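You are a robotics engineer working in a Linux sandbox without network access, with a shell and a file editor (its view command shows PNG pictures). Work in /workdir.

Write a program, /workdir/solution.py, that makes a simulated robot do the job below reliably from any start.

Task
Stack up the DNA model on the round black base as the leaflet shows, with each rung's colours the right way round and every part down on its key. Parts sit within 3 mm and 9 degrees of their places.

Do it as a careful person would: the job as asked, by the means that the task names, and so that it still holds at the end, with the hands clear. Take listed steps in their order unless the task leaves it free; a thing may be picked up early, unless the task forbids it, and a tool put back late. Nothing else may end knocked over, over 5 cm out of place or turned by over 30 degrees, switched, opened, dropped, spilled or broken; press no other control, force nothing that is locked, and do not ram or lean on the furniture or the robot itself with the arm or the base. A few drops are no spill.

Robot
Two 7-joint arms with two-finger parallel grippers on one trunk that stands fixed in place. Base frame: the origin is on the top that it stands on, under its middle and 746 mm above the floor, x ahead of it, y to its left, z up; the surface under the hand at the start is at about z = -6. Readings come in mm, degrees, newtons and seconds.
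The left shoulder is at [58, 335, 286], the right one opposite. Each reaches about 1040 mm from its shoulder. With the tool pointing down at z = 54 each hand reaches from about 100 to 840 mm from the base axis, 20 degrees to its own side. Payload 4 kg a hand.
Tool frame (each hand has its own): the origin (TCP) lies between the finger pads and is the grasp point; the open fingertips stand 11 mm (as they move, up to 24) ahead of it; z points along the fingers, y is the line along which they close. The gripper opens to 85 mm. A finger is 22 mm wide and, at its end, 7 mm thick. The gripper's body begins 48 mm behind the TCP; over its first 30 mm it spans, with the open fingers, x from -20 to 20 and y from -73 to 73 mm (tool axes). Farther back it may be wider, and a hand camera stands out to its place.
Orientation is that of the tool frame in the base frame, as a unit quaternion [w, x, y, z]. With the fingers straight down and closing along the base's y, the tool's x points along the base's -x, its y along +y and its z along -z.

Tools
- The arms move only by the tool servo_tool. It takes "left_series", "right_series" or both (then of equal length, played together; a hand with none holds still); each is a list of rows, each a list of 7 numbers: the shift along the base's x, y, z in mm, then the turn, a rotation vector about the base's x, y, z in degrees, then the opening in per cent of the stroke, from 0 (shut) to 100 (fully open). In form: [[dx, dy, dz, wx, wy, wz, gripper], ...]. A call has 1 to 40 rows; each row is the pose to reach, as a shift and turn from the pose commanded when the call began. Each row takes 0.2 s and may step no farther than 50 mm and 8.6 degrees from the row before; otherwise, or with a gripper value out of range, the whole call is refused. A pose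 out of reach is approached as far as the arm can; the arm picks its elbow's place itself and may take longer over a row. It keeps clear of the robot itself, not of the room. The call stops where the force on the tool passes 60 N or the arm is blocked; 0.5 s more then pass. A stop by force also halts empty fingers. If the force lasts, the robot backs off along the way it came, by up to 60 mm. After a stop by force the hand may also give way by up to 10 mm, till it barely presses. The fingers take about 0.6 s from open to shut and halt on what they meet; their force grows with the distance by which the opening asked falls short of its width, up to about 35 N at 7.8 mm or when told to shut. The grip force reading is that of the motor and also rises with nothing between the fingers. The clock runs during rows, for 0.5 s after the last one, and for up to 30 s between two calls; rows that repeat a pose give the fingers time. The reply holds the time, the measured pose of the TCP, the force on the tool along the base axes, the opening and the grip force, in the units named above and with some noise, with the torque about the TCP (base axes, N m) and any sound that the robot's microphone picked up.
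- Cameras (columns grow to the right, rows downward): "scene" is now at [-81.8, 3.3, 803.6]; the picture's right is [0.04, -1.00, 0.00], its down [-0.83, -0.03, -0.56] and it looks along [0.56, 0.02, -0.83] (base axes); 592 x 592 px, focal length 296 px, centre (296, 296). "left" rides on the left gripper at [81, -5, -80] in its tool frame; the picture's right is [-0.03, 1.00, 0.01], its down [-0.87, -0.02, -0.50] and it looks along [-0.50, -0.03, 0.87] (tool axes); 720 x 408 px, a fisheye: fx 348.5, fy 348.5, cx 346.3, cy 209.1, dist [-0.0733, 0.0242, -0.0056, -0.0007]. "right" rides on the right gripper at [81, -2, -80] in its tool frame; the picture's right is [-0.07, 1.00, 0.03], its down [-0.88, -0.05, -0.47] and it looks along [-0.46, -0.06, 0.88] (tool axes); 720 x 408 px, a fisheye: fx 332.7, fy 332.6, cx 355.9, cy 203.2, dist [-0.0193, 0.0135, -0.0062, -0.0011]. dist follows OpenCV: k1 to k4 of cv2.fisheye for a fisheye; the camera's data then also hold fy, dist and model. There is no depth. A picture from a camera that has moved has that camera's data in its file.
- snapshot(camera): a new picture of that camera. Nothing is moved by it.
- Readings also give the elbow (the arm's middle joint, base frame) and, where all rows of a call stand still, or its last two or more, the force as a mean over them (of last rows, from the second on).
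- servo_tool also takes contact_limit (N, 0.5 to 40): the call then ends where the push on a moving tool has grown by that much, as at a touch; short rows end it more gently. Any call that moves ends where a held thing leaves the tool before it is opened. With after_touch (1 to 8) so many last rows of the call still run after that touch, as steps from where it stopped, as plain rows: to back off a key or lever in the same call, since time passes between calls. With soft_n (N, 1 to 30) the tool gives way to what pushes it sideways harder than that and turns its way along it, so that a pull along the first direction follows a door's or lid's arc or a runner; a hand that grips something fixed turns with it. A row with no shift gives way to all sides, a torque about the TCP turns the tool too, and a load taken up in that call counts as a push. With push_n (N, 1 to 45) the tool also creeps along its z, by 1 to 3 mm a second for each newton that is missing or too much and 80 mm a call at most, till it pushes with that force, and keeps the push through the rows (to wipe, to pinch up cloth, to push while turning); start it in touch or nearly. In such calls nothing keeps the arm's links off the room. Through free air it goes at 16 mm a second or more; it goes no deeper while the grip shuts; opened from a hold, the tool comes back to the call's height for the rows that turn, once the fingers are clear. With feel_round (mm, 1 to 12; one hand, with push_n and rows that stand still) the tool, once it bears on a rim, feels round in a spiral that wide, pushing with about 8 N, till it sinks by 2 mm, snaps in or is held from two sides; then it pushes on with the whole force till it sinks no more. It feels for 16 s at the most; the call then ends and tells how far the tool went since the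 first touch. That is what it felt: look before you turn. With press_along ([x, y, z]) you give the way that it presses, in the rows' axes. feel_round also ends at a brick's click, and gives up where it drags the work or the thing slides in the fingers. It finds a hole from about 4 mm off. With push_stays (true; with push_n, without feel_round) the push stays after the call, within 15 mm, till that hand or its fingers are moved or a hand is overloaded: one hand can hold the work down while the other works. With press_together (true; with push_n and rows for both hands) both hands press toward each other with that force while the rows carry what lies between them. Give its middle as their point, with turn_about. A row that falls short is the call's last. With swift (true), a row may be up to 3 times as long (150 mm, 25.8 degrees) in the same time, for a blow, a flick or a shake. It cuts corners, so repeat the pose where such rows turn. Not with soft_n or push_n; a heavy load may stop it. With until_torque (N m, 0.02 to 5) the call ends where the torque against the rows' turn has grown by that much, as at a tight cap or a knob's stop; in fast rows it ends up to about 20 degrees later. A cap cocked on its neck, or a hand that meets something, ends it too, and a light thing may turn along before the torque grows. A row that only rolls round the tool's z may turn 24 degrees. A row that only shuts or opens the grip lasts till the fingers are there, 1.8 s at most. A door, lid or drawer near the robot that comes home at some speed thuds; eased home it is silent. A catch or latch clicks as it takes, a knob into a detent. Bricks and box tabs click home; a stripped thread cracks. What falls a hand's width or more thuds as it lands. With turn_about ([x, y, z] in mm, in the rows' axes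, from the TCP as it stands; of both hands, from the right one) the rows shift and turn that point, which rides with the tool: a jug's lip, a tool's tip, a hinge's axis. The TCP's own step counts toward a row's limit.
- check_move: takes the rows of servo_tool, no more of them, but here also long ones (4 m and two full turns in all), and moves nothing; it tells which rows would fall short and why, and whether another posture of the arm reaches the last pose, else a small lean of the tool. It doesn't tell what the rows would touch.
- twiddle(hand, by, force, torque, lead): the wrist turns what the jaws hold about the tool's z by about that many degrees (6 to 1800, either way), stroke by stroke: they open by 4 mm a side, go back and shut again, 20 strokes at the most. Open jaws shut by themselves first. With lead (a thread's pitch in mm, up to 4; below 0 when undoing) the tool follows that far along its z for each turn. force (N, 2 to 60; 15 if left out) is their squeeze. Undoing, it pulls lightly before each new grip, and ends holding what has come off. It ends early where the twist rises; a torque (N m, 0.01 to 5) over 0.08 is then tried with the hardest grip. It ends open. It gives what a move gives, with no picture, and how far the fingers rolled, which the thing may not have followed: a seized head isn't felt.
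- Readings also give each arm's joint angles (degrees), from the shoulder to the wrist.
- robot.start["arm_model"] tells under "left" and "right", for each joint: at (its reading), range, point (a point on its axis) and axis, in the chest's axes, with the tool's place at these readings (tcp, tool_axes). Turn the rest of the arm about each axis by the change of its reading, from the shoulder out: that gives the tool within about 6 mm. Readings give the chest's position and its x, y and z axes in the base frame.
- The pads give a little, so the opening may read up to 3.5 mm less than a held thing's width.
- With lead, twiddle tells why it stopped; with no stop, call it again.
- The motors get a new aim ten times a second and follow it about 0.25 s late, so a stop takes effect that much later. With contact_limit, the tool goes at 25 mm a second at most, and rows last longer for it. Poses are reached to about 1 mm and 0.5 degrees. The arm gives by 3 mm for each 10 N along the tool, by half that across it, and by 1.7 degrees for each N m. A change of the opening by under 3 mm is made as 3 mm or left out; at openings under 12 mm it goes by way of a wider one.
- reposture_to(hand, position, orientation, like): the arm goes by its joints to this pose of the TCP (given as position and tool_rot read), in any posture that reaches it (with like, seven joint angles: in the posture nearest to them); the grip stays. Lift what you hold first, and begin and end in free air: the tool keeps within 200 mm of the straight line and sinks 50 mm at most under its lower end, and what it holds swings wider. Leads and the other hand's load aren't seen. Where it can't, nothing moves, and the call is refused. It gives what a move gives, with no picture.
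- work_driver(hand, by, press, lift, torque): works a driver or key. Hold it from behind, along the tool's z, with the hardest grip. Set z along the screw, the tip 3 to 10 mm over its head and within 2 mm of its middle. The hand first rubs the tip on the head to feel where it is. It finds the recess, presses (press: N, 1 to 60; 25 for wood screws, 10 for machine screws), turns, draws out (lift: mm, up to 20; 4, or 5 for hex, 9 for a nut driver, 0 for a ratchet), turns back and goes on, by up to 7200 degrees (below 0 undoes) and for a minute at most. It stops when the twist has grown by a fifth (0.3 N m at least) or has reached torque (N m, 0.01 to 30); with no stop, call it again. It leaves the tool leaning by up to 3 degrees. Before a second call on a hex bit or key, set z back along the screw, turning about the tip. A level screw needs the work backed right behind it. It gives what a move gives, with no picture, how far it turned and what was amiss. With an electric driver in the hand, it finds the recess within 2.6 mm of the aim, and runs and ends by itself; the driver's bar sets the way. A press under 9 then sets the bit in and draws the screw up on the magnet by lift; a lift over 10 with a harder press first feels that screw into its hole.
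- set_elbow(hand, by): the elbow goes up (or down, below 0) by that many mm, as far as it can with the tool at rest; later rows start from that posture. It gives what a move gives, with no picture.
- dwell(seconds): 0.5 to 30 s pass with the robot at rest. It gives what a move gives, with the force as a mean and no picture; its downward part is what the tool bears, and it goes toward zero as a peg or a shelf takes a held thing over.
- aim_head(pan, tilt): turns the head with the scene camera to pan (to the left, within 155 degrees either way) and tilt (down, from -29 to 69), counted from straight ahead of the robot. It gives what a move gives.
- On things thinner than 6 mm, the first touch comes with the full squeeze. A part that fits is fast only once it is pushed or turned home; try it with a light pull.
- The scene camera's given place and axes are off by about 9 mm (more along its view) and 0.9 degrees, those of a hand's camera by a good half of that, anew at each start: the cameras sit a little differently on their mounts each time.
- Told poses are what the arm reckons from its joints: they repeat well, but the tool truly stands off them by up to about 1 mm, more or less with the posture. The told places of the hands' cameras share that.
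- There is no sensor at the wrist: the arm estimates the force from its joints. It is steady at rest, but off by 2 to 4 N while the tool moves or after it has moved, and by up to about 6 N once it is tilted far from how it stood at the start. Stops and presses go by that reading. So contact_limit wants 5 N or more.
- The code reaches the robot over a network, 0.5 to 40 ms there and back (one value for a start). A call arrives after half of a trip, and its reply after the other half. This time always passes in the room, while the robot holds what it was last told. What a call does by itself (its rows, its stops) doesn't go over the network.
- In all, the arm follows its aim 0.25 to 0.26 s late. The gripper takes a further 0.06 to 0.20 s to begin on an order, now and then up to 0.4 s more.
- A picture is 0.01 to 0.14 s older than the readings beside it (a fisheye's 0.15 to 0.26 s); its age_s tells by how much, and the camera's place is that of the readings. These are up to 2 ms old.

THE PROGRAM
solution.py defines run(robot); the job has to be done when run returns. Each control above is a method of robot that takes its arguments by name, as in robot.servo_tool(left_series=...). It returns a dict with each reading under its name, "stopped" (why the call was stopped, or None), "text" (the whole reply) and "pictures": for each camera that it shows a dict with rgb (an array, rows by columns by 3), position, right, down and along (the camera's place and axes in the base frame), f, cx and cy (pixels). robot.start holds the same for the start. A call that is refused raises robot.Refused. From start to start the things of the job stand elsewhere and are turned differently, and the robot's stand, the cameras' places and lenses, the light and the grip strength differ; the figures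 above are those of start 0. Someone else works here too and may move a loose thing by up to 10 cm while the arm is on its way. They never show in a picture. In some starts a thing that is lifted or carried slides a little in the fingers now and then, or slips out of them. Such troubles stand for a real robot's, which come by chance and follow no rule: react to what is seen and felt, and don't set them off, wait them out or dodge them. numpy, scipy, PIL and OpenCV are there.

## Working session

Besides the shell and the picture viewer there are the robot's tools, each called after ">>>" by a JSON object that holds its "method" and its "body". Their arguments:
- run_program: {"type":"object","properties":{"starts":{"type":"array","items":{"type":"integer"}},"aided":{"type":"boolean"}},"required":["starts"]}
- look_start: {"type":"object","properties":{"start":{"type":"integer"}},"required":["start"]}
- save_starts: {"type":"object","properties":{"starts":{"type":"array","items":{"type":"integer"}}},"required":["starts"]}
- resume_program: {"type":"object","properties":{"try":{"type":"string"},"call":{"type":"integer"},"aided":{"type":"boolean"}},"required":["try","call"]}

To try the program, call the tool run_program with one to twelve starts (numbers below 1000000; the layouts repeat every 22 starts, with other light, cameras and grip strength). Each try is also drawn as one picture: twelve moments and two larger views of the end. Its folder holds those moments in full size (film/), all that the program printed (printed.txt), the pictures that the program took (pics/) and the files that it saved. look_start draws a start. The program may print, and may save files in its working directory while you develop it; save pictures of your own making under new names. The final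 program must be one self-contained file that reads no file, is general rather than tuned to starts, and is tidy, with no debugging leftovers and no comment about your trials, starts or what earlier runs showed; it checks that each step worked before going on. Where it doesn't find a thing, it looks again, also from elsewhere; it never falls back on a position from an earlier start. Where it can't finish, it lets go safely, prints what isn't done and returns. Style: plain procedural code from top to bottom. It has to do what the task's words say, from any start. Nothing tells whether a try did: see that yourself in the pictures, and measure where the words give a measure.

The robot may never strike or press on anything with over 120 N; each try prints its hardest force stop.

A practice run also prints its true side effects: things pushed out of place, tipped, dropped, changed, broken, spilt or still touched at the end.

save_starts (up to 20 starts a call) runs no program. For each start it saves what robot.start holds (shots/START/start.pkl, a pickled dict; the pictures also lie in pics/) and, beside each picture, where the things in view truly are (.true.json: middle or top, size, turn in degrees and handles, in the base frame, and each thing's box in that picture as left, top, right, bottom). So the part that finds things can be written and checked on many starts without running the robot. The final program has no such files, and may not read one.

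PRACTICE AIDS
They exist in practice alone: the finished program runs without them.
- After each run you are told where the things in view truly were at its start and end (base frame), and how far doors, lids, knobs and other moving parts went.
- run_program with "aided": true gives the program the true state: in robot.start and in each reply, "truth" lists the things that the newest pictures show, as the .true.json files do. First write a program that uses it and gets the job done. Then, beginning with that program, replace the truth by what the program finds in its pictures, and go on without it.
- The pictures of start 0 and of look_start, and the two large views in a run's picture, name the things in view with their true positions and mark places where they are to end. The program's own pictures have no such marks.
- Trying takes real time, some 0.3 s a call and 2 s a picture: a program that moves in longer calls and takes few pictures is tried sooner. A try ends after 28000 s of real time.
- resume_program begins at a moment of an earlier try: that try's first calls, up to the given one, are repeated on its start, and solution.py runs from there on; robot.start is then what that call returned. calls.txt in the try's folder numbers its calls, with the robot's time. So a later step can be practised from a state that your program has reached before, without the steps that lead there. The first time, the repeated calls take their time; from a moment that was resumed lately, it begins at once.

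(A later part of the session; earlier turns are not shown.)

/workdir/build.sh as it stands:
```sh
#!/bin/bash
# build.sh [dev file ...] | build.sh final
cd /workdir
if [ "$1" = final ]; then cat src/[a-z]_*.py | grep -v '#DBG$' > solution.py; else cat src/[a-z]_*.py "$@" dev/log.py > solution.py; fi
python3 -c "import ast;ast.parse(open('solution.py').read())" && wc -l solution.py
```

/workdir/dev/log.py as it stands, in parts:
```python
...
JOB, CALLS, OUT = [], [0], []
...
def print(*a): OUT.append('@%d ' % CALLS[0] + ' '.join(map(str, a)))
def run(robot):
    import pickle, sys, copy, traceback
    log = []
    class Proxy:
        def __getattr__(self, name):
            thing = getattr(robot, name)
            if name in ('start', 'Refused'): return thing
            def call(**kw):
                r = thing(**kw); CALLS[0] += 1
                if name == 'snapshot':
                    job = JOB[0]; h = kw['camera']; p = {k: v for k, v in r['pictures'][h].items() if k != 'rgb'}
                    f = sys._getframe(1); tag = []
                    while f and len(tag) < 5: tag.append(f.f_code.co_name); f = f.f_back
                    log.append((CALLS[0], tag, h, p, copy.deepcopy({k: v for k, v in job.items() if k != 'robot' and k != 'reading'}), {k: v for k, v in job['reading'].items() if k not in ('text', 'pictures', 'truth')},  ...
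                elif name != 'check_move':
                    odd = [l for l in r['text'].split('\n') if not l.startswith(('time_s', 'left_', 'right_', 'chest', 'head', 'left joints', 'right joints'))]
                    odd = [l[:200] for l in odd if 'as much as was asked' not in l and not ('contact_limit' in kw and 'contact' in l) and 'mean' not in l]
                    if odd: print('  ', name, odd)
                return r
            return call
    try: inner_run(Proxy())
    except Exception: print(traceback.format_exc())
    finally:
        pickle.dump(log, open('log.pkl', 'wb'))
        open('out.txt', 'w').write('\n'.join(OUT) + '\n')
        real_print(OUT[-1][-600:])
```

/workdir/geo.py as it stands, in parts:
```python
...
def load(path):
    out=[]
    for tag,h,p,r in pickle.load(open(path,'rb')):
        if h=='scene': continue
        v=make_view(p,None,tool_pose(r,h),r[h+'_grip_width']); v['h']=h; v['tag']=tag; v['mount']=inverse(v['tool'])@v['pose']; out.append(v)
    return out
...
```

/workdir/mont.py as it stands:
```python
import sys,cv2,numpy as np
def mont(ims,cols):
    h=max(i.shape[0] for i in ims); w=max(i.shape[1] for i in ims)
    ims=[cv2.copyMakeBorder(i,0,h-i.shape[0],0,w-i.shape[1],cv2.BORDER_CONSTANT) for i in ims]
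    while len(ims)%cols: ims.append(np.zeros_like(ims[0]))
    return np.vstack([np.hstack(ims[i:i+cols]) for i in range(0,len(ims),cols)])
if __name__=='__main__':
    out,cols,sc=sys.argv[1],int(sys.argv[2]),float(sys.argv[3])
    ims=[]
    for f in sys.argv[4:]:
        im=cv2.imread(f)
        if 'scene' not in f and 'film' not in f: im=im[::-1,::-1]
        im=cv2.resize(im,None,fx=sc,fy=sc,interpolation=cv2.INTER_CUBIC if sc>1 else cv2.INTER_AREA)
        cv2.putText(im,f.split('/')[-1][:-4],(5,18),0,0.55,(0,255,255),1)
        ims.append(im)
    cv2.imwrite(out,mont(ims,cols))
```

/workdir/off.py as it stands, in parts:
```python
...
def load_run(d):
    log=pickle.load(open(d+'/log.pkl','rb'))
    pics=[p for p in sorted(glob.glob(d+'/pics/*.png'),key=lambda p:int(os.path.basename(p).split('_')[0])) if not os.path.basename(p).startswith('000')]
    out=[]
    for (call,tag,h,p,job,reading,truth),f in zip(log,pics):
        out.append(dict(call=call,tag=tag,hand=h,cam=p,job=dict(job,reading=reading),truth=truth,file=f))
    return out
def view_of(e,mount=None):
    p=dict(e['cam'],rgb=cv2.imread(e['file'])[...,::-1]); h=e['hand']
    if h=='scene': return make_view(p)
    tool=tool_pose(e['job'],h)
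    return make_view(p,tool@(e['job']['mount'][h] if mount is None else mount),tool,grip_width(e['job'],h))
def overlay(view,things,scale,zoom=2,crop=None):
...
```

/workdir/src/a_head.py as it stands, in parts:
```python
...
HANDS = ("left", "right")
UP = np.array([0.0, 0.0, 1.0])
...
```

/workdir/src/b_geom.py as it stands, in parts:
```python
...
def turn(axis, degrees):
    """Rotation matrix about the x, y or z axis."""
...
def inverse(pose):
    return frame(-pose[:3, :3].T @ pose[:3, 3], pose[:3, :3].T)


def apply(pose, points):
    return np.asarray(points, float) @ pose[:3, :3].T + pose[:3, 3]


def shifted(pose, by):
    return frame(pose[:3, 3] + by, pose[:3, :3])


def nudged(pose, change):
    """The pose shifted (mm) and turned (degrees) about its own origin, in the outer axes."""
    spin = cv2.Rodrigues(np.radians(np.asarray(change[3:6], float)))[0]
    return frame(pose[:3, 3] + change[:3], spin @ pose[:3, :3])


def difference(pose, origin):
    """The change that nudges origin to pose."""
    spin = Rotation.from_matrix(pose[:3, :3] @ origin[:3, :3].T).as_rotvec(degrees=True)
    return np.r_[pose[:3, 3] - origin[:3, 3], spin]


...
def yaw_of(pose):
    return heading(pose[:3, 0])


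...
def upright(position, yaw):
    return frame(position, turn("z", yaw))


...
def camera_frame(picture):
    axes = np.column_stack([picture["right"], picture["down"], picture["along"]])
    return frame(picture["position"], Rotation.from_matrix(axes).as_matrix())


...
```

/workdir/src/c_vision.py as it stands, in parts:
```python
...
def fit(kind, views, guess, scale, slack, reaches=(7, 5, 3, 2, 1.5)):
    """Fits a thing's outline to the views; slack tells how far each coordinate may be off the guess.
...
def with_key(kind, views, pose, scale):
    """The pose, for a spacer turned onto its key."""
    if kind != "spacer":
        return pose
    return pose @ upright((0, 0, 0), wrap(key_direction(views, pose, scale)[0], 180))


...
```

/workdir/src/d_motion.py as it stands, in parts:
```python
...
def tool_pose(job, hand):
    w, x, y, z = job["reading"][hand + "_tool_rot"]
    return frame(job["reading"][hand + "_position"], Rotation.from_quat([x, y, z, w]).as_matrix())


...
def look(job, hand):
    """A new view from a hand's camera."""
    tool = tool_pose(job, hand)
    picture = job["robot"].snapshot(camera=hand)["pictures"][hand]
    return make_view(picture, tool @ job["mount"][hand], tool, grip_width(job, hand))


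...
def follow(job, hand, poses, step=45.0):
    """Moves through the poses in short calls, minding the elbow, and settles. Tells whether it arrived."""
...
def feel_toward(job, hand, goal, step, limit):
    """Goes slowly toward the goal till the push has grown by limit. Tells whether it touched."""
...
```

```bash
cd /workdir; cut -c1-190 runs/009_start1/out.txt | head -150
```

```text
@2    elbow left [182. 155. 345.] 416 -> [134.0, 378.9, 696.9] [137.2, -12.8, 112.5, 79.3, 11.9, 95.5, 157.0]
@6    reposture left [150.3 -13.9 140.2  50.3  11.8  93.5  -3.9] [2.4, 10.2, 4.7, 58.0, -1.8, 86.7, 1.7] None
@29    mount left [   5.1    -1.94   -4.77   -0.26    0.14    0.3   260.99   22.05   -8.09 -118.93] 0.9802 0.33
@33    touch True 0.51 0.0
@52    mount right [  -3.79    0.2    10.57   -0.82    0.45    0.15  260.64   23.25   -8.98 -118.8 ] 0.9856 0.54
@56    touch True -0.0 0.0
@62    sheet [409. -59.  -1.] 0.91 [('green', 0.46), ('yellow', 0.55), ('blue', 0.52), ('red', 0.42), ('red', 0.45), ('yellow', 0.54), ('green', 0.46), ('blue', 0.42)]
@62 LEVEL 0 green 117.9
@82    survey 0 15 False
@87   loose green right [275.6 -99.6  -0.7] 173.9 tilt 1.5 0.76
@88   plan right True False -14 lean 0 roll -53 1
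@90   grip [ 0.1 -0.4  0.4 -0.1  0.1 -0.2] None
@91   width 24.4 24.6
@92   hand True [ 0.31  0.39 -0.   -0.    0.   -0.39] 0.63 [-0.44 -0.   26.12]
@97   top base [-0.26 -0.38  0.41 -0.17  0.08 -0.01] 0.68
@97   hand False [-0.72 -0.01  0.62 -0.08  0.75  0.07] 0.79 [ 0.27 -0.01 25.5 ]
@97   hand True [-0.04  0.01  0.    0.   -0.    0.02] 0.72 [-0.4   0.01 26.12]
@100   lower (0, 0, 0) 6 True 4.5 off -0.0 -0.2 [0.5, -1.3, 0.1]
@101   lower (0, 0, 0) 14 True 0.4 off -0.1 -0.0 [-0.6, -0.9, 0.9]
@107   sits [ 0.26  0.3   0.5   0.31 -0.57  0.33] 0.83
@107 LEVEL 1 spacer 181.4
@112   loose spacer right [190.4 235.3  -1.2] -9.1 tilt 1.4 0.7
@113   plan right True False 2 lean 0 roll -71 52
@115   grip [ 0.2 -0.1  0.1  0.4 -0.2 -0.1] None
@116   width 24.4 24.6
@117   hand True [-0.53 -0.42  0.   -0.   -0.   -1.35] 0.76 [-0.92  0.18 25.59]
@123   top green [-0.29 -0.02  1.38  0.23 -0.01  0.6 ] 0.64
@123   hand False [-1.49 -0.32 -2.47 -0.52  1.85  3.82] 0.9 [-2.45  0.08 28.05]
@123   hand True [ 0.59  0.81 -0.    0.    0.    4.2 ] 0.6 [-0.13 -0.43 25.59]
@126   lower (0, 0, 0) 6 True 3.9 off -0.1 0.2 [0.2, 0.2, -0.1]
@127   lower (0, 0, 0) 14 True 3.9 off -0.0 0.1 [0.3, -0.4, 0.4]
@130   lower (1.3, 0, 0) 6 True 4.5 off -0.2 0.1 [0.6, -0.8, 0.6]
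@131   lower (1.3, 0, 0) 14 True 3.8 off -0.6 -0.0 [0.6, 0.4, 0.6]
@134   lower (-1.3, 0, 0) 6 True 4.3 off 0.5 0.4 [0.3, 0.6, -0.4]
@135   lower (-1.3, 0, 0) 14 True 3.9 off 0.6 0.3 [-1.3, 0.4, -0.8]
@138   lower (0, 1.2, 0) 6 True 3.8 off -0.2 -0.6 [1.1, 0.3, 0.6]
@139   lower (0, 1.2, 0) 14 True 3.1 off 0.6 0.2 [0.9, -0.4, -0.5]
@142   lower (0, -1.2, 0) 6 True 4.8 off 1.0 0.7 [-0.2, -0.3, 0.0]
@143   lower (0, -1.2, 0) 14 True 4.7 off 1.0 0.6 [0.0, 0.4, -0.4]
@146   lower (0, 0, 5) 6 True 4.0 off 0.5 1.0 [0.2, 0.4, 0.6]
@147   lower (0, 0, 5) 14 True 4.0 off 0.5 1.0 [-0.1, -0.4, 0.0]
@150   lower (0, 0, -5) 6 True 4.2 off 0.8 0.6 [0.3, -0.8, -0.1]
@151   lower (0, 0, -5) 14 True 4.2 off 1.0 0.6 [0.2, -0.4, 0.7]
@154   lower (2.6, 0, 0) 6 True 6.0 off 0.5 0.1 [0.9, 0.4, 0.5]
@155   lower (2.6, 0, 0) 14 True 6.0 off 0.6 -0.2 [0.3, 0.1, -0.5]
@158   lower (-2.6, 0, 0) 6 True 5.0 off 0.7 0.1 [0.3, 0.9, 0.9]
@159   lower (-2.6, 0, 0) 14 True 4.6 off 1.0 0.4 [0.7, -0.2, 0.7]
@160 Traceback (most recent call last):
  File "solution.py", line 1474, in run
    try: inner_run(Proxy())
         ~~~~~~~~~^^^^^^^^^
  File "solution.py", line 1444, in run
    problem = build(job)
  File "solution.py", line 1430, in build
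    if not transfer(job, [part for part in job["parts"] if part["kind"] == kind]):
           ~~~~~~~~^^^^^^^^^^^^^^^^^^^^^^^^^^^^^^^^^^^^^^^^^^^^^^^^^^^^^^^^^^^^^^
  File "solution.py", line 1417, in transfer
    raise RuntimeError("placing failed")
RuntimeError: placing failed
```

```bash
cd /workdir && sed -i 's/real_print(OUT\[-1\]\[-600:\])/real_print(OUT[-1][-150:])/' dev/log.py; for s in 8 19; do cut -c1-150 runs/009_start$s/out.txt | grep -v "^ \|sheet\|elbow" | sed 's/ \[[-0-9., ]*,[-0-9., ]*\]$//' | awk '/lower/{n++; if(n>5) next} /LEVEL/{n=0} {print}'; done
cat > show.py <<'EOF'
# show.py rundir call... : crops round the fingers with the load's outline
from off import *
import sys
L={e['call']:e for e in load_run(sys.argv[1])}; ims=[]
r=int(os.environ.get('R',85)); z=float(os.environ.get('Z',2.5))
for c in sys.argv[2:]:
    k=max(k for k in L if k<=int(c)); e=L[k]; v=view_of(e); job=e['job']; th=[]
    if job['load'] is not None and not os.environ.get('N'): th.append((job['load']['kind'],v['tool']@job['load']['pose']))
    im=overlay(v,th,job['scale'],z,(apply(v['tool'],(0,0,float(os.environ.get('D',35)))),r)); cv2.putText(im,str(k),(5,20),0,.6,(0,255,255)); ims.append(im)
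cv2.imwrite('v/a.png',mont(ims,int(os.environ.get('C',4))))
EOF
python3 show.py runs/009_start1 87 92 95 97 112 117 121 123
```

```text
@18    base [345.2  38.  -29.5] -91.1 0.43
@28    mount left [  4.62   2.18 -15.2   -0.     0.52  -0.05 338.99  33.5   -6.9  -78.93] 0.9808 0.43
@32    touch True -0.11 0.0
@51    mount right [ -5.    -1.4   -8.67  -0.25  -0.01   0.18 337.82  32.38  -6.93 -78.99] 0.9776 0.29
@55    touch True -0.06 0.0
@58 LEVEL 0 green 100.2
@72    reposture right [-150.2  -18.3 -118.7   48.1  -27.4   97.7   17.3] [-1.7, 10.4, -0.8, 57.7, -0.5, 87.0, 1.0] None
@81    survey 0 15 False
@87   loose green left [ 368.5 -204.6    1. ] -1.3 tilt 1.9 0.83
@88   plan left True False 0 lean 0 roll 59 -32
@90   grip [-0.2 -0.2 -0.2  0.1 -0.  -0.1] None
@91   width 24.5 24.5
@92   hand True [-0.04 -0.29  0.   -0.   -0.   -0.34] 0.63 [ 0.19  0.05 25.5 ]
@98   top base [-0.26 -0.25  0.1  -0.1   0.12 -0.  ] 0.74
@98   hand False [ 0.87  0.17  1.09  1.83 -0.54  0.37] 0.71 [ 1.06 -0.12 24.41]
@98   hand True [ 0.02 -0.11  0.    0.   -0.    0.27] 0.69 [ 0.2   0.17 25.5 ]
@101   lower (0, 0, 0) 6 True 0.4 off 0.1 -0.3
@107   sits [-0.21 -0.41  1.12 -1.06  1.54  0.24] 0.83
@107 LEVEL 1 spacer 174.9
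@112   loose spacer left [245.4 -94.5   1.1] -86.1 tilt 1.6 0.84
@113   plan left True False -2 lean 0 roll -50 -26
@115   grip [-0.1 -0.2 -0.6  0.3  0.  -0.3] None
@116   width 24.5 24.5
@117   hand True [-0.71  0.36  0.   -0.   -0.   -0.83] 0.48 [-0.94 -0.05 25.12]
@122   top green [-0.37 -0.57  0.55 -0.02  0.02 -0.17] 0.69
@122   hand False [-0.46  0.18 -2.13 -1.62 -2.38 -8.3 ] 0.84 [-1.42  0.01 27.26]
@122   hand True [ 0.43  0.23 -0.   -0.   -0.   -7.57] 0.57 [-0.68 -0.45 25.12]
@125   lower (0, 0, 0) 6 True 5.4 off -0.1 0.7
@126   lower (0, 0, 0) 14 True 5.4 off 0.3 0.2
@129   lower (1.3, 0, 0) 6 True 5.8 off 0.1 0.2
@130   lower (1.3, 0, 0) 14 True 4.8 off 0.1 0.3
@133   lower (-1.3, 0, 0) 6 True 6.3 off 0.2 0.1
@156   sits [-0.14 -0.26  0.26 -0.33  1.07  2.8 ] 0.82
@156 LEVEL 2 blue 251.4
@161   loose blue left [454.4 416.9  -6.7] -177.9 tilt 1.1 0.76
@162   plan left True False 0 lean 0 roll -10 4
@164   grip [-0.1 -0.2  0.   0.1  0.  -0.2] None
@165   width 24.5 24.5
@166   hand True [-0.1  -0.61 -0.   -0.    0.   -0.36] 0.69 [ 0.32  0.03 25.62]
@172   top spacer [-0.05 -0.86  0.71  0.03  0.02  2.68] 0.74
@172   hand False [-1.46 -0.08  1.78 -1.17  0.88  0.43] 0.67 [ 1.78 -0.05 23.84]
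@172   hand True [-0.06  0.15  0.   -0.    0.    0.28] 0.65 [ 0.38  0.18 25.61]
@175   lower (0, 0, 0) 6 True -0.7 off -0.2 0.3
@181   sits [ 0.21 -0.23 -0.13 -1.15 -0.16 -0.19] 0.81
@181 LEVEL 3 spacer 282.0
@186   loose spacer left [ 248.8 -272.3   -0. ] -64.0 tilt 1.6 0.87
@187   plan left True False 2 lean 0 roll 68 -80
@189   grip [ 0.1  0.1  0.  -0.1  0.1  0.3] None
@190   width 24.5 24.5
@191   hand True [ 0.2  -0.14  0.   -0.    0.   -1.65] 0.61 [-0.08  0.25 25.42]
@197   top blue [-0.22 -0.77  0.46 -0.01  0.02  1.76] 0.86
@197   hand False [-0.45 -0.4  -0.66  2.15 -2.14  3.99] 0.85 [-0.64  0.04 26.08]
@197   hand True [-0.04  0.09 -0.   -0.    0.    2.41] 0.67 [-0.01  0.17 25.42]
@200   lower (0, 0, 0) 6 True 3.2 off -0.2 0.1
@201   lower (0, 0, 0) 14 True -1.1 off -0.1 0.2
@207   sits [-0.18 -0.46  0.1   0.   -0.19 -0.89] 0.74
@207 LEVEL 4 blue 316.3
@213   loose blue left [ 376.1 -138.2    0.1] -10.2 tilt 1.0 0.84
@214   plan left True False 0 lean 0 roll 46 40
@216   grip [-0.1 -0.3  0.1  0.1 -0.  -0.1] None
@217   width 24.5 24.5
@218   hand True [-0.17 -0.66  0.   -0.    0.   -0.16] 0.7 [-0.11  0.24 25.82]
@223   top spacer [ 0.22 -1.39  0.69  0.02  0.02  0.36] 0.73
@223   hand False [ 1.06  0.3   1.37  0.12 -0.51  0.28] 0.68 [ 0.96 -0.05 24.45]
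@223   hand True [ 0.07  0.32  0.   -0.    0.    0.19] 0.62 [-0.04 -0.08 25.82]
@226   lower (0, 0, 0) 6 False -1.4 off 0.2 -0.1
@226 Traceback (most recent call last):
RuntimeError: placing failed

@19    base [232.6 174.  -26.8] -29.9 0.67
@27    mount left [  4.37  -3.55  -9.03  -0.22   0.64   0.35 236.94 170.14  -7.61 -86.66] 1.0564 0.27
@31    touch True 0.49 1.4
@51    mount right [ -3.65   1.41  -3.82   0.21  -0.41   0.22 236.25 170.82  -6.83 -86.72] 1.0569 0.48
@55    touch True 0.28 0.0
@64 LEVEL 0 green 115.7
@85    survey 0 15 False
@91   loose green right [321.8 -15.9   1.1] 179.5 tilt 0.8 0.76
@92   plan right True False 0 lean 0 roll -51 23
@94   grip [ 0.1 -0.7 -0.4 -0.   0.  -0.2] None
@95   width 26.2 26.4
@96   hand True [ 0.59  0.22  0.    0.   -0.   -0.48] 0.59 [-0.76 -0.05 25.43]
@102   top base [0.08 0.1  0.31 0.1  0.12 0.1 ] 0.74
@102   hand False [-1.    0.13  1.33  0.28  0.58  0.36] 0.69 [ 0.24  0.08 24.1 ]
@102   hand True [-0.03  0.06  0.    0.   -0.    0.23] 0.64 [-0.73  0.01 25.43]
@105   lower (0, 0, 0) 6 True -0.9 off -0.3 -0.1
@111   sits [0.08 0.92 0.86 0.79 0.16 0.35] 0.81
@111 LEVEL 1 spacer 181.8
@117   loose spacer right [200.7  47.    1.4] -44.5 tilt 1.5 0.85
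@118   plan right True False -12 lean 0 roll -69 -76
@120   grip [-0.2  0.2  0.1 -0.1 -0.2 -0.2] None
@121   width 26.2 26.4
@122   hand True [-0.38 -0.04  0.   -0.    0.   -0.54] 0.63 [-0.18 -0.08 25.72]
@127   top green [ 0.46  0.11  0.66 -0.1  -0.11  0.57] 0.77
@127   hand False [-0.66 -0.23 -0.52  3.04 -0.36 -0.61] 0.72 [-0.8  -0.39 26.24]
@127   hand True [-0.61 -0.22 -0.    0.   -0.   -0.92] 0.55 [-0.76 -0.36 25.73]
@130   lower (0, 0, 0) 6 True 3.7 off -0.4 0.4
@131   lower (0, 0, 0) 14 True 3.8 off -0.3 0.5
@134   lower (1.3, 0, 0) 6 True 4.5 off -0.5 0.1
@135   lower (1.3, 0, 0) 14 True 4.5 off -0.5 0.0
@138   lower (-1.3, 0, 0) 6 True -0.9 off -0.1 0.3
@144   sits [-0.85  0.12 -0.71  0.19 -0.41  1.64] 0.79
@144 LEVEL 2 blue 228.7
@149   loose blue right [333.3  37.5   1.6] -0.3 tilt 0.6 0.78
@150   plan right True False -1 lean 0 roll -54 59
@152   grip [-0.2  0.3 -0.3 -0.1  0.   0.2] None
@153   width 26.2 26.4
@154   hand True [ 0.17  0.37  0.   -0.   -0.   -0.16] 0.7 [ 0.35 -0.02 25.42]
@160   top spacer [-0.26  0.29  1.01 -0.04 -0.01  1.53] 0.82
@160   hand False [ 0.73 -0.26  0.89 -0.99 -0.82  0.19] 0.74 [ 1.08  0.24 24.53]
@160   hand True [ 0.02  0.14  0.   -0.   -0.    0.43] 0.66 [ 0.37 -0.16 25.42]
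@163   lower (0, 0, 0) 6 False -1.1 off 0.4 -0.2
@163 Traceback (most recent call last):
RuntimeError: placing failed
```

View /workdir/v/a.png

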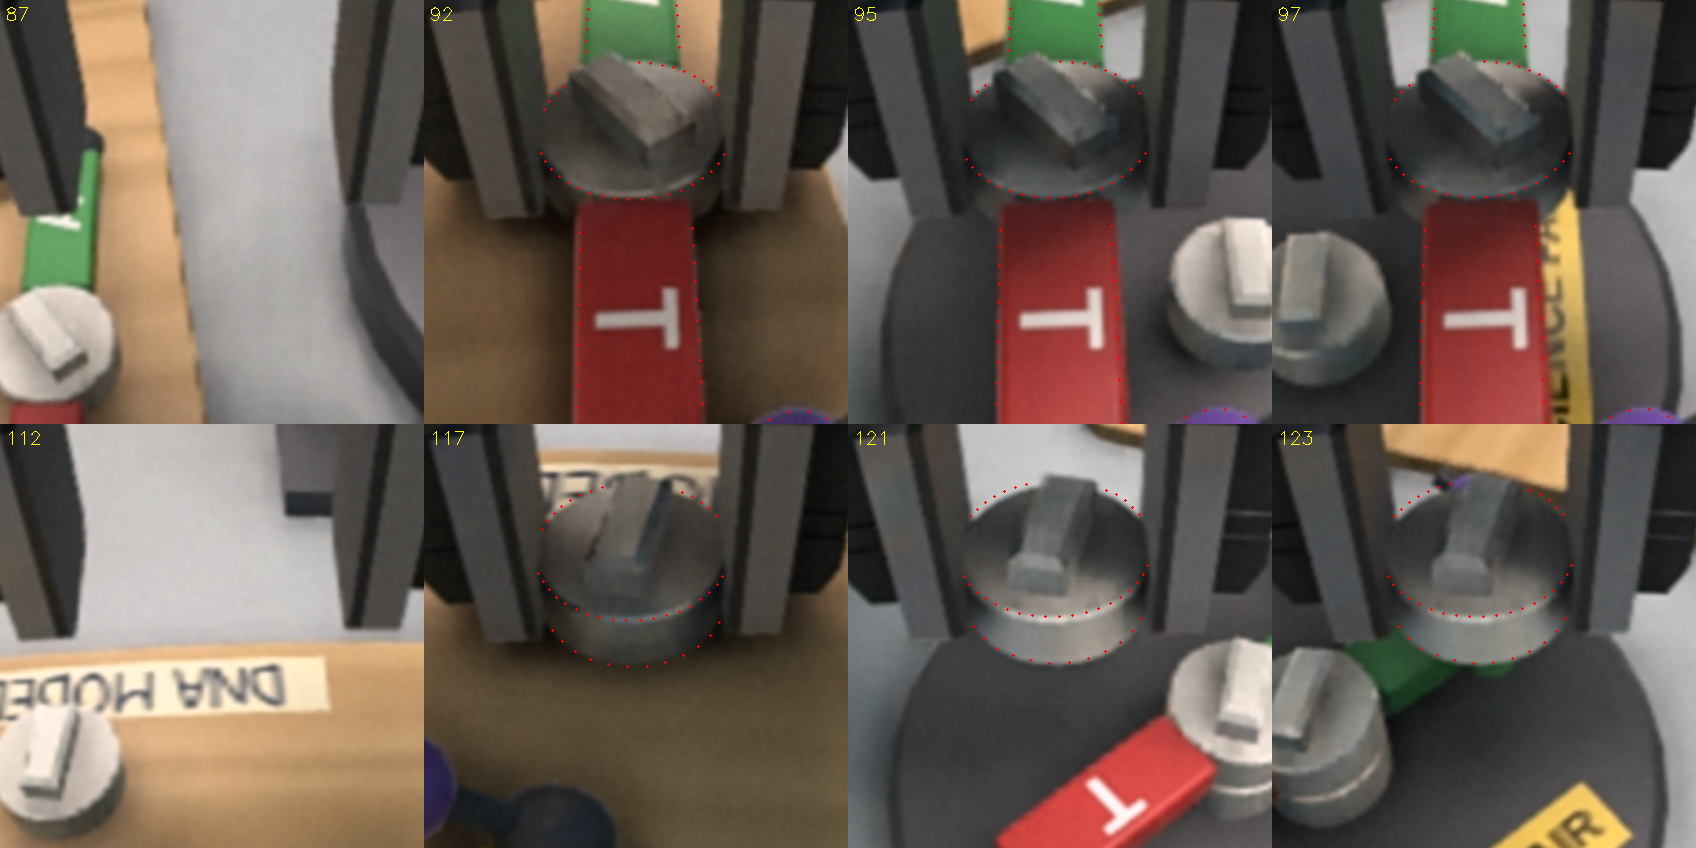

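```bash
cd /workdir
cat > mkres.py <<'EOF'
# mkres.py rundir call -> dev/state.py with the job at the last snapshot <= call
import sys,pickle,base64,zlib
L=[e for e in pickle.load(open(sys.argv[1]+'/log.pkl','rb')) if e[0]<=int(sys.argv[2])]
open('dev/state.py','w').write('''
import pickle,base64,zlib
def restore(robot):
    job = pickle.loads(zlib.decompress(base64.b64decode(%r)))
    job.update(robot=robot, reading=robot.dwell(seconds=0.5)); JOB.append(job)
    for h in HANDS: job["aim"][h] = tool_pose(job, h)
    return job
'''%base64.b64encode(zlib.compress(pickle.dumps(L[-1][4]))))
EOF
python3 mkres.py runs/009_start1 123
cat > dev/ex4.py <<'EOF'
def run(robot):
    job = restore(robot); hand = "right"
    tool = shifted(job["aim"][hand], -20 * UP)
    tool = nudged(tool, (0,0,0,0,0,2.85))
    ky = yaw_of(tool @ job["load"]["pose"]) + 1.35
    ahead, aside = turn("z", ky)[:, :2].T
    print("key yaw", ky, "tool", yaw_of(tool))
    def probe(x, y, spin):
        aim = nudged(tool, np.r_[x * ahead + y * aside, 0, 0, spin])
        follow(job, hand, [shifted(aim, 9 * UP)], 8)
        t = feel_toward(job, hand, shifted(aim, -6 * UP), 0.5, 5)
        miss = difference(tool_pose(job, hand), tool)
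        print((x, y, spin), t, "z", round(miss[2], 1), "at", round(miss[:3] @ ahead, 1), round(miss[:3] @ aside, 1), miss[3:].round(1), job["reading"]["text"].split("\n")[0][:200] if x==y==0 else "")
        follow(job, hand, [shifted(aim, 9 * UP)], 4)
    probe(0,0,0)
    for y in np.arange(-3, 3.1, 0.5): probe(0, float(y), 0)
    look(job, hand)
    for x in np.arange(-3, 3.1, 0.5): probe(float(x), 0, 0)
    look(job, hand)
    for s in (-12,-9,-6,-3,3,6,9,12): probe(0, 0, s)
    look(job, hand)
    print("END")
EOF
./build.sh dev/state.py dev/ex4.py; sed -n 120,128p runs/009_start1/calls.txt | cut -c1-200
```

```text
1508 solution.py
120 198.2 s servo_tool
121 198.2 s snapshot
122 199.6 s servo_tool
123 199.6 s snapshot
124 201.3 s servo_tool
125 202.7 s servo_tool
126 205.8 s servo_tool
127 208.4 s servo_tool
128 209.7 s servo_tool
```

>>> {"method": "resume_program", "body": {"try": "009_start1", "call": 124, "aided": true}}

```text
start 1: the program ran to its end; ended at 402 s after 109 calls; force stops 0; side effects: double helix spacer is still touched; picture: runs/010_start1/film.png
truly, at the start (base frame, mm): green and red rung middle [306.0, 275.0, 9.0], turned -14.0 degrees; helix spacer middle [148.0, -88.0, 7.0], turned 154.0 degrees; yellow and blue rung middle [282.0, -213.0, 9.0], turned -11.0 degrees; helix spacer middle [364.0, -259.0, 0.0], turned 27.0 degrees; yellow and blue rung middle [280.0, 221.0, 9.0], turned 169.0 degrees; helix spacer middle [177.0, -345.0, 0.0], turned 119.0 degrees; green and red rung middle [298.0, 149.0, 9.0], turned -166.0 degrees; helix spacer middle [176.0, -185.0, 7.0], turned 116.0 degrees; green and red rung middle [316.0, -348.0, 2.0], turned 26.0 degrees; helix spacer middle [184.0, 334.0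, 7.0], turned 59.0 degrees; yellow and blue rung middle [273.0, -157.0, 9.0], turned -1.0 degrees; helix spacer middle [225.0, 337.0, 7.0], turned -176.0 degrees; green and red rung middle [276.0, -100.0, 9.0], turned 174.0 degrees; helix spacer middle [192.0, 235.0, 7.0], turned 171.0 degrees; yellow and blue rung middle [351.0, 381.0, 2.0], turned 150.0 degrees; helix leaflet middle [507.0, -62.0, 124.0], turned -92.0 degrees
truly, at the end (base frame, mm): green and red rung middle [306.0, 275.0, 9.0], turned -14.0 degrees; helix spacer middle [148.0, -88.0, 7.0], turned 154.0 degrees; yellow and blue rung middle [282.0, -213.0, 9.0], turned -11.0 degrees; helix spacer middle [364.0, -259.0, 0.0], turned 27.0 degrees; yellow and blue rung middle [280.0, 221.0, 9.0], turned 169.0 degrees; helix spacer middle [177.0, -345.0, 0.0], turned 119.0 degrees; green and red rung middle [298.0, 149.0, 9.0], turned -166.0 degrees; helix spacer middle [176.0, -185.0, 7.0], turned 116.0 degrees; green and red rung middle [316.0, -348.0, 2.0], turned 26.0 degrees; helix spacer middle [184.0, 334.0, 7.0], turned 59.0 degrees; yellow and blue rung middle [273.0, -157.0, 9.0], turned -1.0 degrees; helix spacer middle [225.0, 337.0, 7.0], turned -176.0 degrees; green and red rung middle [259.0, 23.0, 31.0], turned -119.0 degrees; helix spacer middle [261.0, 23.0, 48.0], turned -70.0 degrees; yellow and blue rung middle [351.0, 381.0, 2.0], turned 150.0 degrees; helix base middle [259.0, 23.0, 9.0], turned -119.0 degrees
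@109 END
```

```bash
cd /workdir && ls runs | tail -1; cut -c1-250 runs/010*/out.txt
```

```text
010_start1
@1 key yaw 97.2259089043602 tool 112.13260237394874
@3 (0, 0, 0) True z -0.2 at -0.1 0.1 [-0.1  0.1  0. ] time_s: 209.1
@6 (0, -3.0, 0) True z 6.1 at 0.3 -2.7 [-0.1  0.1  0. ] 
@9 (0, -2.5, 0) True z 6.0 at 0.1 -2.4 [-0.1  0.1  0. ] 
@12 (0, -2.0, 0) True z 5.0 at 0.6 -1.2 [-0.1  0.1  0. ] 
@15 (0, -1.5, 0) True z 4.0 at 0.3 -0.5 [ 0. -0.  0.] 
@18 (0, -1.0, 0) True z 4.1 at 0.5 -0.9 [-0.1  0.1  0. ] 
@21 (0, -0.5, 0) True z -0.0 at 0.4 -0.2 [-0.1  0.1  0. ] 
@24 (0, 0.0, 0) True z -0.1 at 0.2 0.2 [-0.1  0.1  0. ] time_s: 252.7
@27 (0, 0.5, 0) True z -0.0 at 0.2 0.5 [-0.1  0.1  0. ] 
@30 (0, 1.0, 0) True z 4.5 at 0.4 1.1 [-0.1  0.1  0. ] 
@33 (0, 1.5, 0) True z 4.1 at 0.4 1.0 [-0.1  0.1  0. ] 
@36 (0, 2.0, 0) True z -0.0 at -0.2 1.8 [-0.1 -0.1 -0.5] 
@39 (0, 2.5, 0) True z -0.1 at -0.4 2.5 [ 0.  -0.2  0. ] 
@42 (0, 3.0, 0) True z -0.2 at -0.1 2.9 [ 0.  -0.2  0. ] 
@46 (-3.0, 0, 0) True z 6.0 at -2.8 -0.1 [ 0.  -0.2  0. ] 
@49 (-2.5, 0, 0) True z 6.2 at -3.3 0.2 [ 0.  -0.2  0. ] 
@52 (-2.0, 0, 0) True z 6.0 at -2.3 0.2 [ 0.  -0.2  0. ] 
@55 (-1.5, 0, 0) True z 6.1 at -1.5 -0.1 [ 0.  -0.2  0. ] 
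@58 (-1.0, 0, 0) True z 6.2 at -0.6 0.3 [ 0.  -0.2  0. ] 
@61 (-0.5, 0, 0) True z 6.3 at -0.6 -0.3 [ 0.   0.4 -0. ] 
@64 (0.0, 0, 0) True z 5.9 at 0.3 -0.4 [ 0.   0.4 -0. ] time_s: 330.4
@67 (0.5, 0, 0) True z 6.2 at 1.1 -0.1 [ 0.  -0.2  0. ] 
@70 (1.0, 0, 0) True z 6.1 at 1.2 -0.1 [ 0.  -0.2  0. ] 
@73 (1.5, 0, 0) True z 6.1 at 1.6 -0.2 [ 0.  -0.2  0. ] 
@76 (2.0, 0, 0) True z 6.1 at 2.0 0.0 [ 0.  -0.2  0. ] 
@79 (2.5, 0, 0) True z 6.1 at 2.5 0.1 [ 0.   0.4 -0.1] 
@82 (3.0, 0, 0) True z 6.1 at 2.8 0.1 [ 0.  -0.  -0.1] 
@86 (0, 0, -12) True z 6.1 at 0.3 0.1 [ -0.    0.  -12.2] time_s: 365.8
@89 (0, 0, -9) True z 6.0 at 0.4 0.3 [-0.   0.  -9.2] time_s: 370.8
@92 (0, 0, -6) True z 6.1 at 0.2 0.2 [-0.1  0.1 -6. ] time_s: 375.8
@95 (0, 0, -3) True z 6.2 at 0.1 -0.0 [-0.1  0.1 -3.2] time_s: 380.9
@98 (0, 0, 3) True z 6.2 at 0.3 -0.3 [ 0.  -0.   2.9] time_s: 385.8
@101 (0, 0, 6) True z 6.1 at -0.0 -0.2 [ 0.  -0.   5.8] time_s: 390.8
@104 (0, 0, 9) True z 6.1 at -0.1 0.1 [ 0.1 -0.   9.2] time_s: 395.7
@107 (0, 0, 12) True z 6.1 at 0.0 0.1 [ 0.1 -0.  12.1] time_s: 400.8
@109 END
```

```bash
cd /workdir
cat > t_st.py <<'EOF'
from off import *
import sys
np.set_printoptions(suppress=True,linewidth=200)
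for d in sys.argv[1:]:
    L=load_run(d); nom=L[0]['job']['mount']; P=[e for e in L if 'stereo_pair' in e['tag']]
    for a,b in zip(P[::2],P[1::2]):
        h=a['hand']; job=a['job']; s=job['scale']; V=[view_of(a),view_of(b)]
        mid=(V[0]['tool'][:3,3]+V[1]['tool'][:3,3])/2
        T=[t for t in b['truth'] if ('rung' in t['name'] or 'spacer' in t['name']) and t['centre'][2]<mid[2]-40 and np.hypot(*(np.array(t['centre'])-mid)[:2])<8]
        if not T: continue
        t=max(T,key=lambda t:t['centre'][2]); k='spacer' if 'spacer' in t['name'] else 'green'
        g=upright(np.array(t['centre'])-(8 if k=='spacer' else 10.3)*s*UP,t['yaw'])
        out=[]
        D=[difference(camera_frame(e['cam'])@inverse(nom[h]),v['tool']) for v,e in zip(V,(a,b))]; m=(D[0]+D[1])/2
        for w in (0,.5,1):
            W=[dict(v,pose=nudged(v['tool'],w*(dd-m))@job['mount'][h]) for v,dd in zip(V,D)]
            p,sh=fit(k,W,g,s,(3,3,5,.02,.02,5)); p=with_key(k,W,p,s); out.append('%s %.2f'%(difference(p,g)[[0,1,2,5]].round(1),sh))
        print(a['call'],a['tag'][2][:7],k.ljust(6),*out,sep=' | ')
EOF
python3 t_st.py runs/009_start{1,8,19}
```

```text
85 | measure | green  | [-0.6  0.5  0.3 -0.1] 0.78 | [-0.5  0.4  0.3 -0.1] 0.77 | [-0.4  0.4  0.3 -0.1] 0.69
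105 | put_on_ | green  | [-1.5  0.1  0.3 -0.5] 0.81 | [-1.4  0.2  0.5 -0.4] 0.83 | [-1.3  0.3  0.7 -0.4] 0.81
110 | measure | spacer | [-1.5  0.1 -0.1  0. ] 0.65 | [-1.4  0.1  0.  -0. ] 0.65 | [-1.3  0.1  0.2 -0. ] 0.62
121 | put_on_ | green  | [-1.7  0.2  0.9 -0.3] 0.63 | [-1.7  0.2  0.9 -0.3] 0.65 | [-1.7  0.2  1.  -0.3] 0.66
85 | measure | green  | [ 1.3  0.5 -0.1 -0.3] 0.75 | [ 1.2  0.5 -0.3 -0.3] 0.74 | [ 1.1  0.5 -0.4 -0.4] 0.75
105 | put_on_ | green  | [ 0.8  1.   0.3 -0.7] 0.81 | [ 0.7  1.2  0.1 -0.7] 0.79 | [ 0.7  1.3 -0.1 -0.7] 0.78
110 | measure | spacer | [0.  0.4 0.2 0.7] 0.72 | [ 0.1  0.5 -0.1  0.7] 0.79 | [ 0.2  0.6 -0.4  0.8] 0.84
120 | put_on_ | green  | [ 0.6  0.9 -0.2 -1.1] 0.69 | [ 0.6  0.9 -0.  -1.1] 0.68 | [ 0.6  0.9  0.2 -1.1] 0.67
154 | put_on_ | spacer | [ 0.6  0.8 -0.5 -0.1] 0.79 | [ 0.6  0.8 -0.6 -0.1] 0.80 | [ 0.5  0.9 -0.8 -0.1] 0.80
159 | measure | green  | [-0.9  0.8 -0.9  0.1] 0.73 | [-0.9  0.8 -1.   0.1] 0.75 | [-0.9  0.8 -1.1  0.1] 0.73
170 | put_on_ | spacer | [ 1.   0.6 -0.5 -0.5] 0.72 | [ 1.   0.6 -0.4 -0.4] 0.73 | [ 0.9  0.7 -0.4 -0.5] 0.73
179 | put_on_ | green  | [ 0.   0.6 -0.8 -0.5] 0.78 | [ 0.   0.6 -0.8 -0.5] 0.78 | [-0.   0.7 -0.8 -0.5] 0.79
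184 | measure | spacer | [ 1.1  0.7 -1.   0.1] 0.85 | [ 1.   0.7 -1.2  0.1] 0.85 | [ 1.   0.7 -1.3  0.1] 0.85
195 | put_on_ | green  | [-0.2  0.7 -0.7 -0.2] 0.84 | [-0.3  0.7 -0.6 -0.2] 0.88 | [-0.3  0.8 -0.5 -0.3] 0.85
205 | put_on_ | spacer | [-0.5  1.2 -0.   0. ] 0.75 | [-0.5  1.2  0.2  0. ] 0.77 | [-0.5  1.1  0.3  0. ] 0.77
211 | measure | green  | [ 1.   0.9 -0.8 -0.1] 0.87 | [ 0.9  0.9 -1.  -0.1] 0.87 | [ 0.9  1.  -1.1 -0.1] 0.87
221 | put_on_ | spacer | [0.2 1.1 0.1 0.4] 0.73 | [0.3 1.1 0.3 0.4] 0.72 | [0.4 1.1 0.4 0.4] 0.71
89 | measure | green  | [-0.2  1.2 -1.  -0.5] 0.66 | [-0.1  1.2 -0.9 -0.5] 0.62 | [ 0.   1.2 -1.  -0.4] 0.49
109 | put_on_ | green  | [-0.5  1.7  1.  -0.2] 0.79 | [-0.5  1.5  0.6 -0.2] 0.77 | [-0.5  1.4  0.2 -0.2] 0.83
115 | measure | spacer | [-0.2  0.9 -0.1 -0.1] 0.82 | [-0.3  0.9 -0.4 -0.1] 0.88 | [-0.5  0.9 -0.6 -0.1] 0.88
125 | put_on_ | green  | [-0.3  0.9  0.5 -0.2] 0.75 | [-0.3  0.9  0.5 -0.2] 0.76 | [-0.3  0.9  0.5 -0.2] 0.77
142 | put_on_ | spacer | [-1.2  1.  -0.1 -0.2] 0.79 | [-1.2  1.  -0.  -0.2] 0.81 | [-1.3  1.   0.  -0.2] 0.77
147 | measure | green  | [-0.8  0.5 -0.6 -0.3] 0.76 | [-0.8  0.5 -0.7 -0.3] 0.76 | [-0.9  0.5 -0.7 -0.2] 0.77
158 | put_on_ | spacer | [-1.   1.1  1.  -0.2] 0.80 | [-1.   1.1  0.8 -0.2] 0.75 | [-0.9  1.   0.6 -0.2] 0.72
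```

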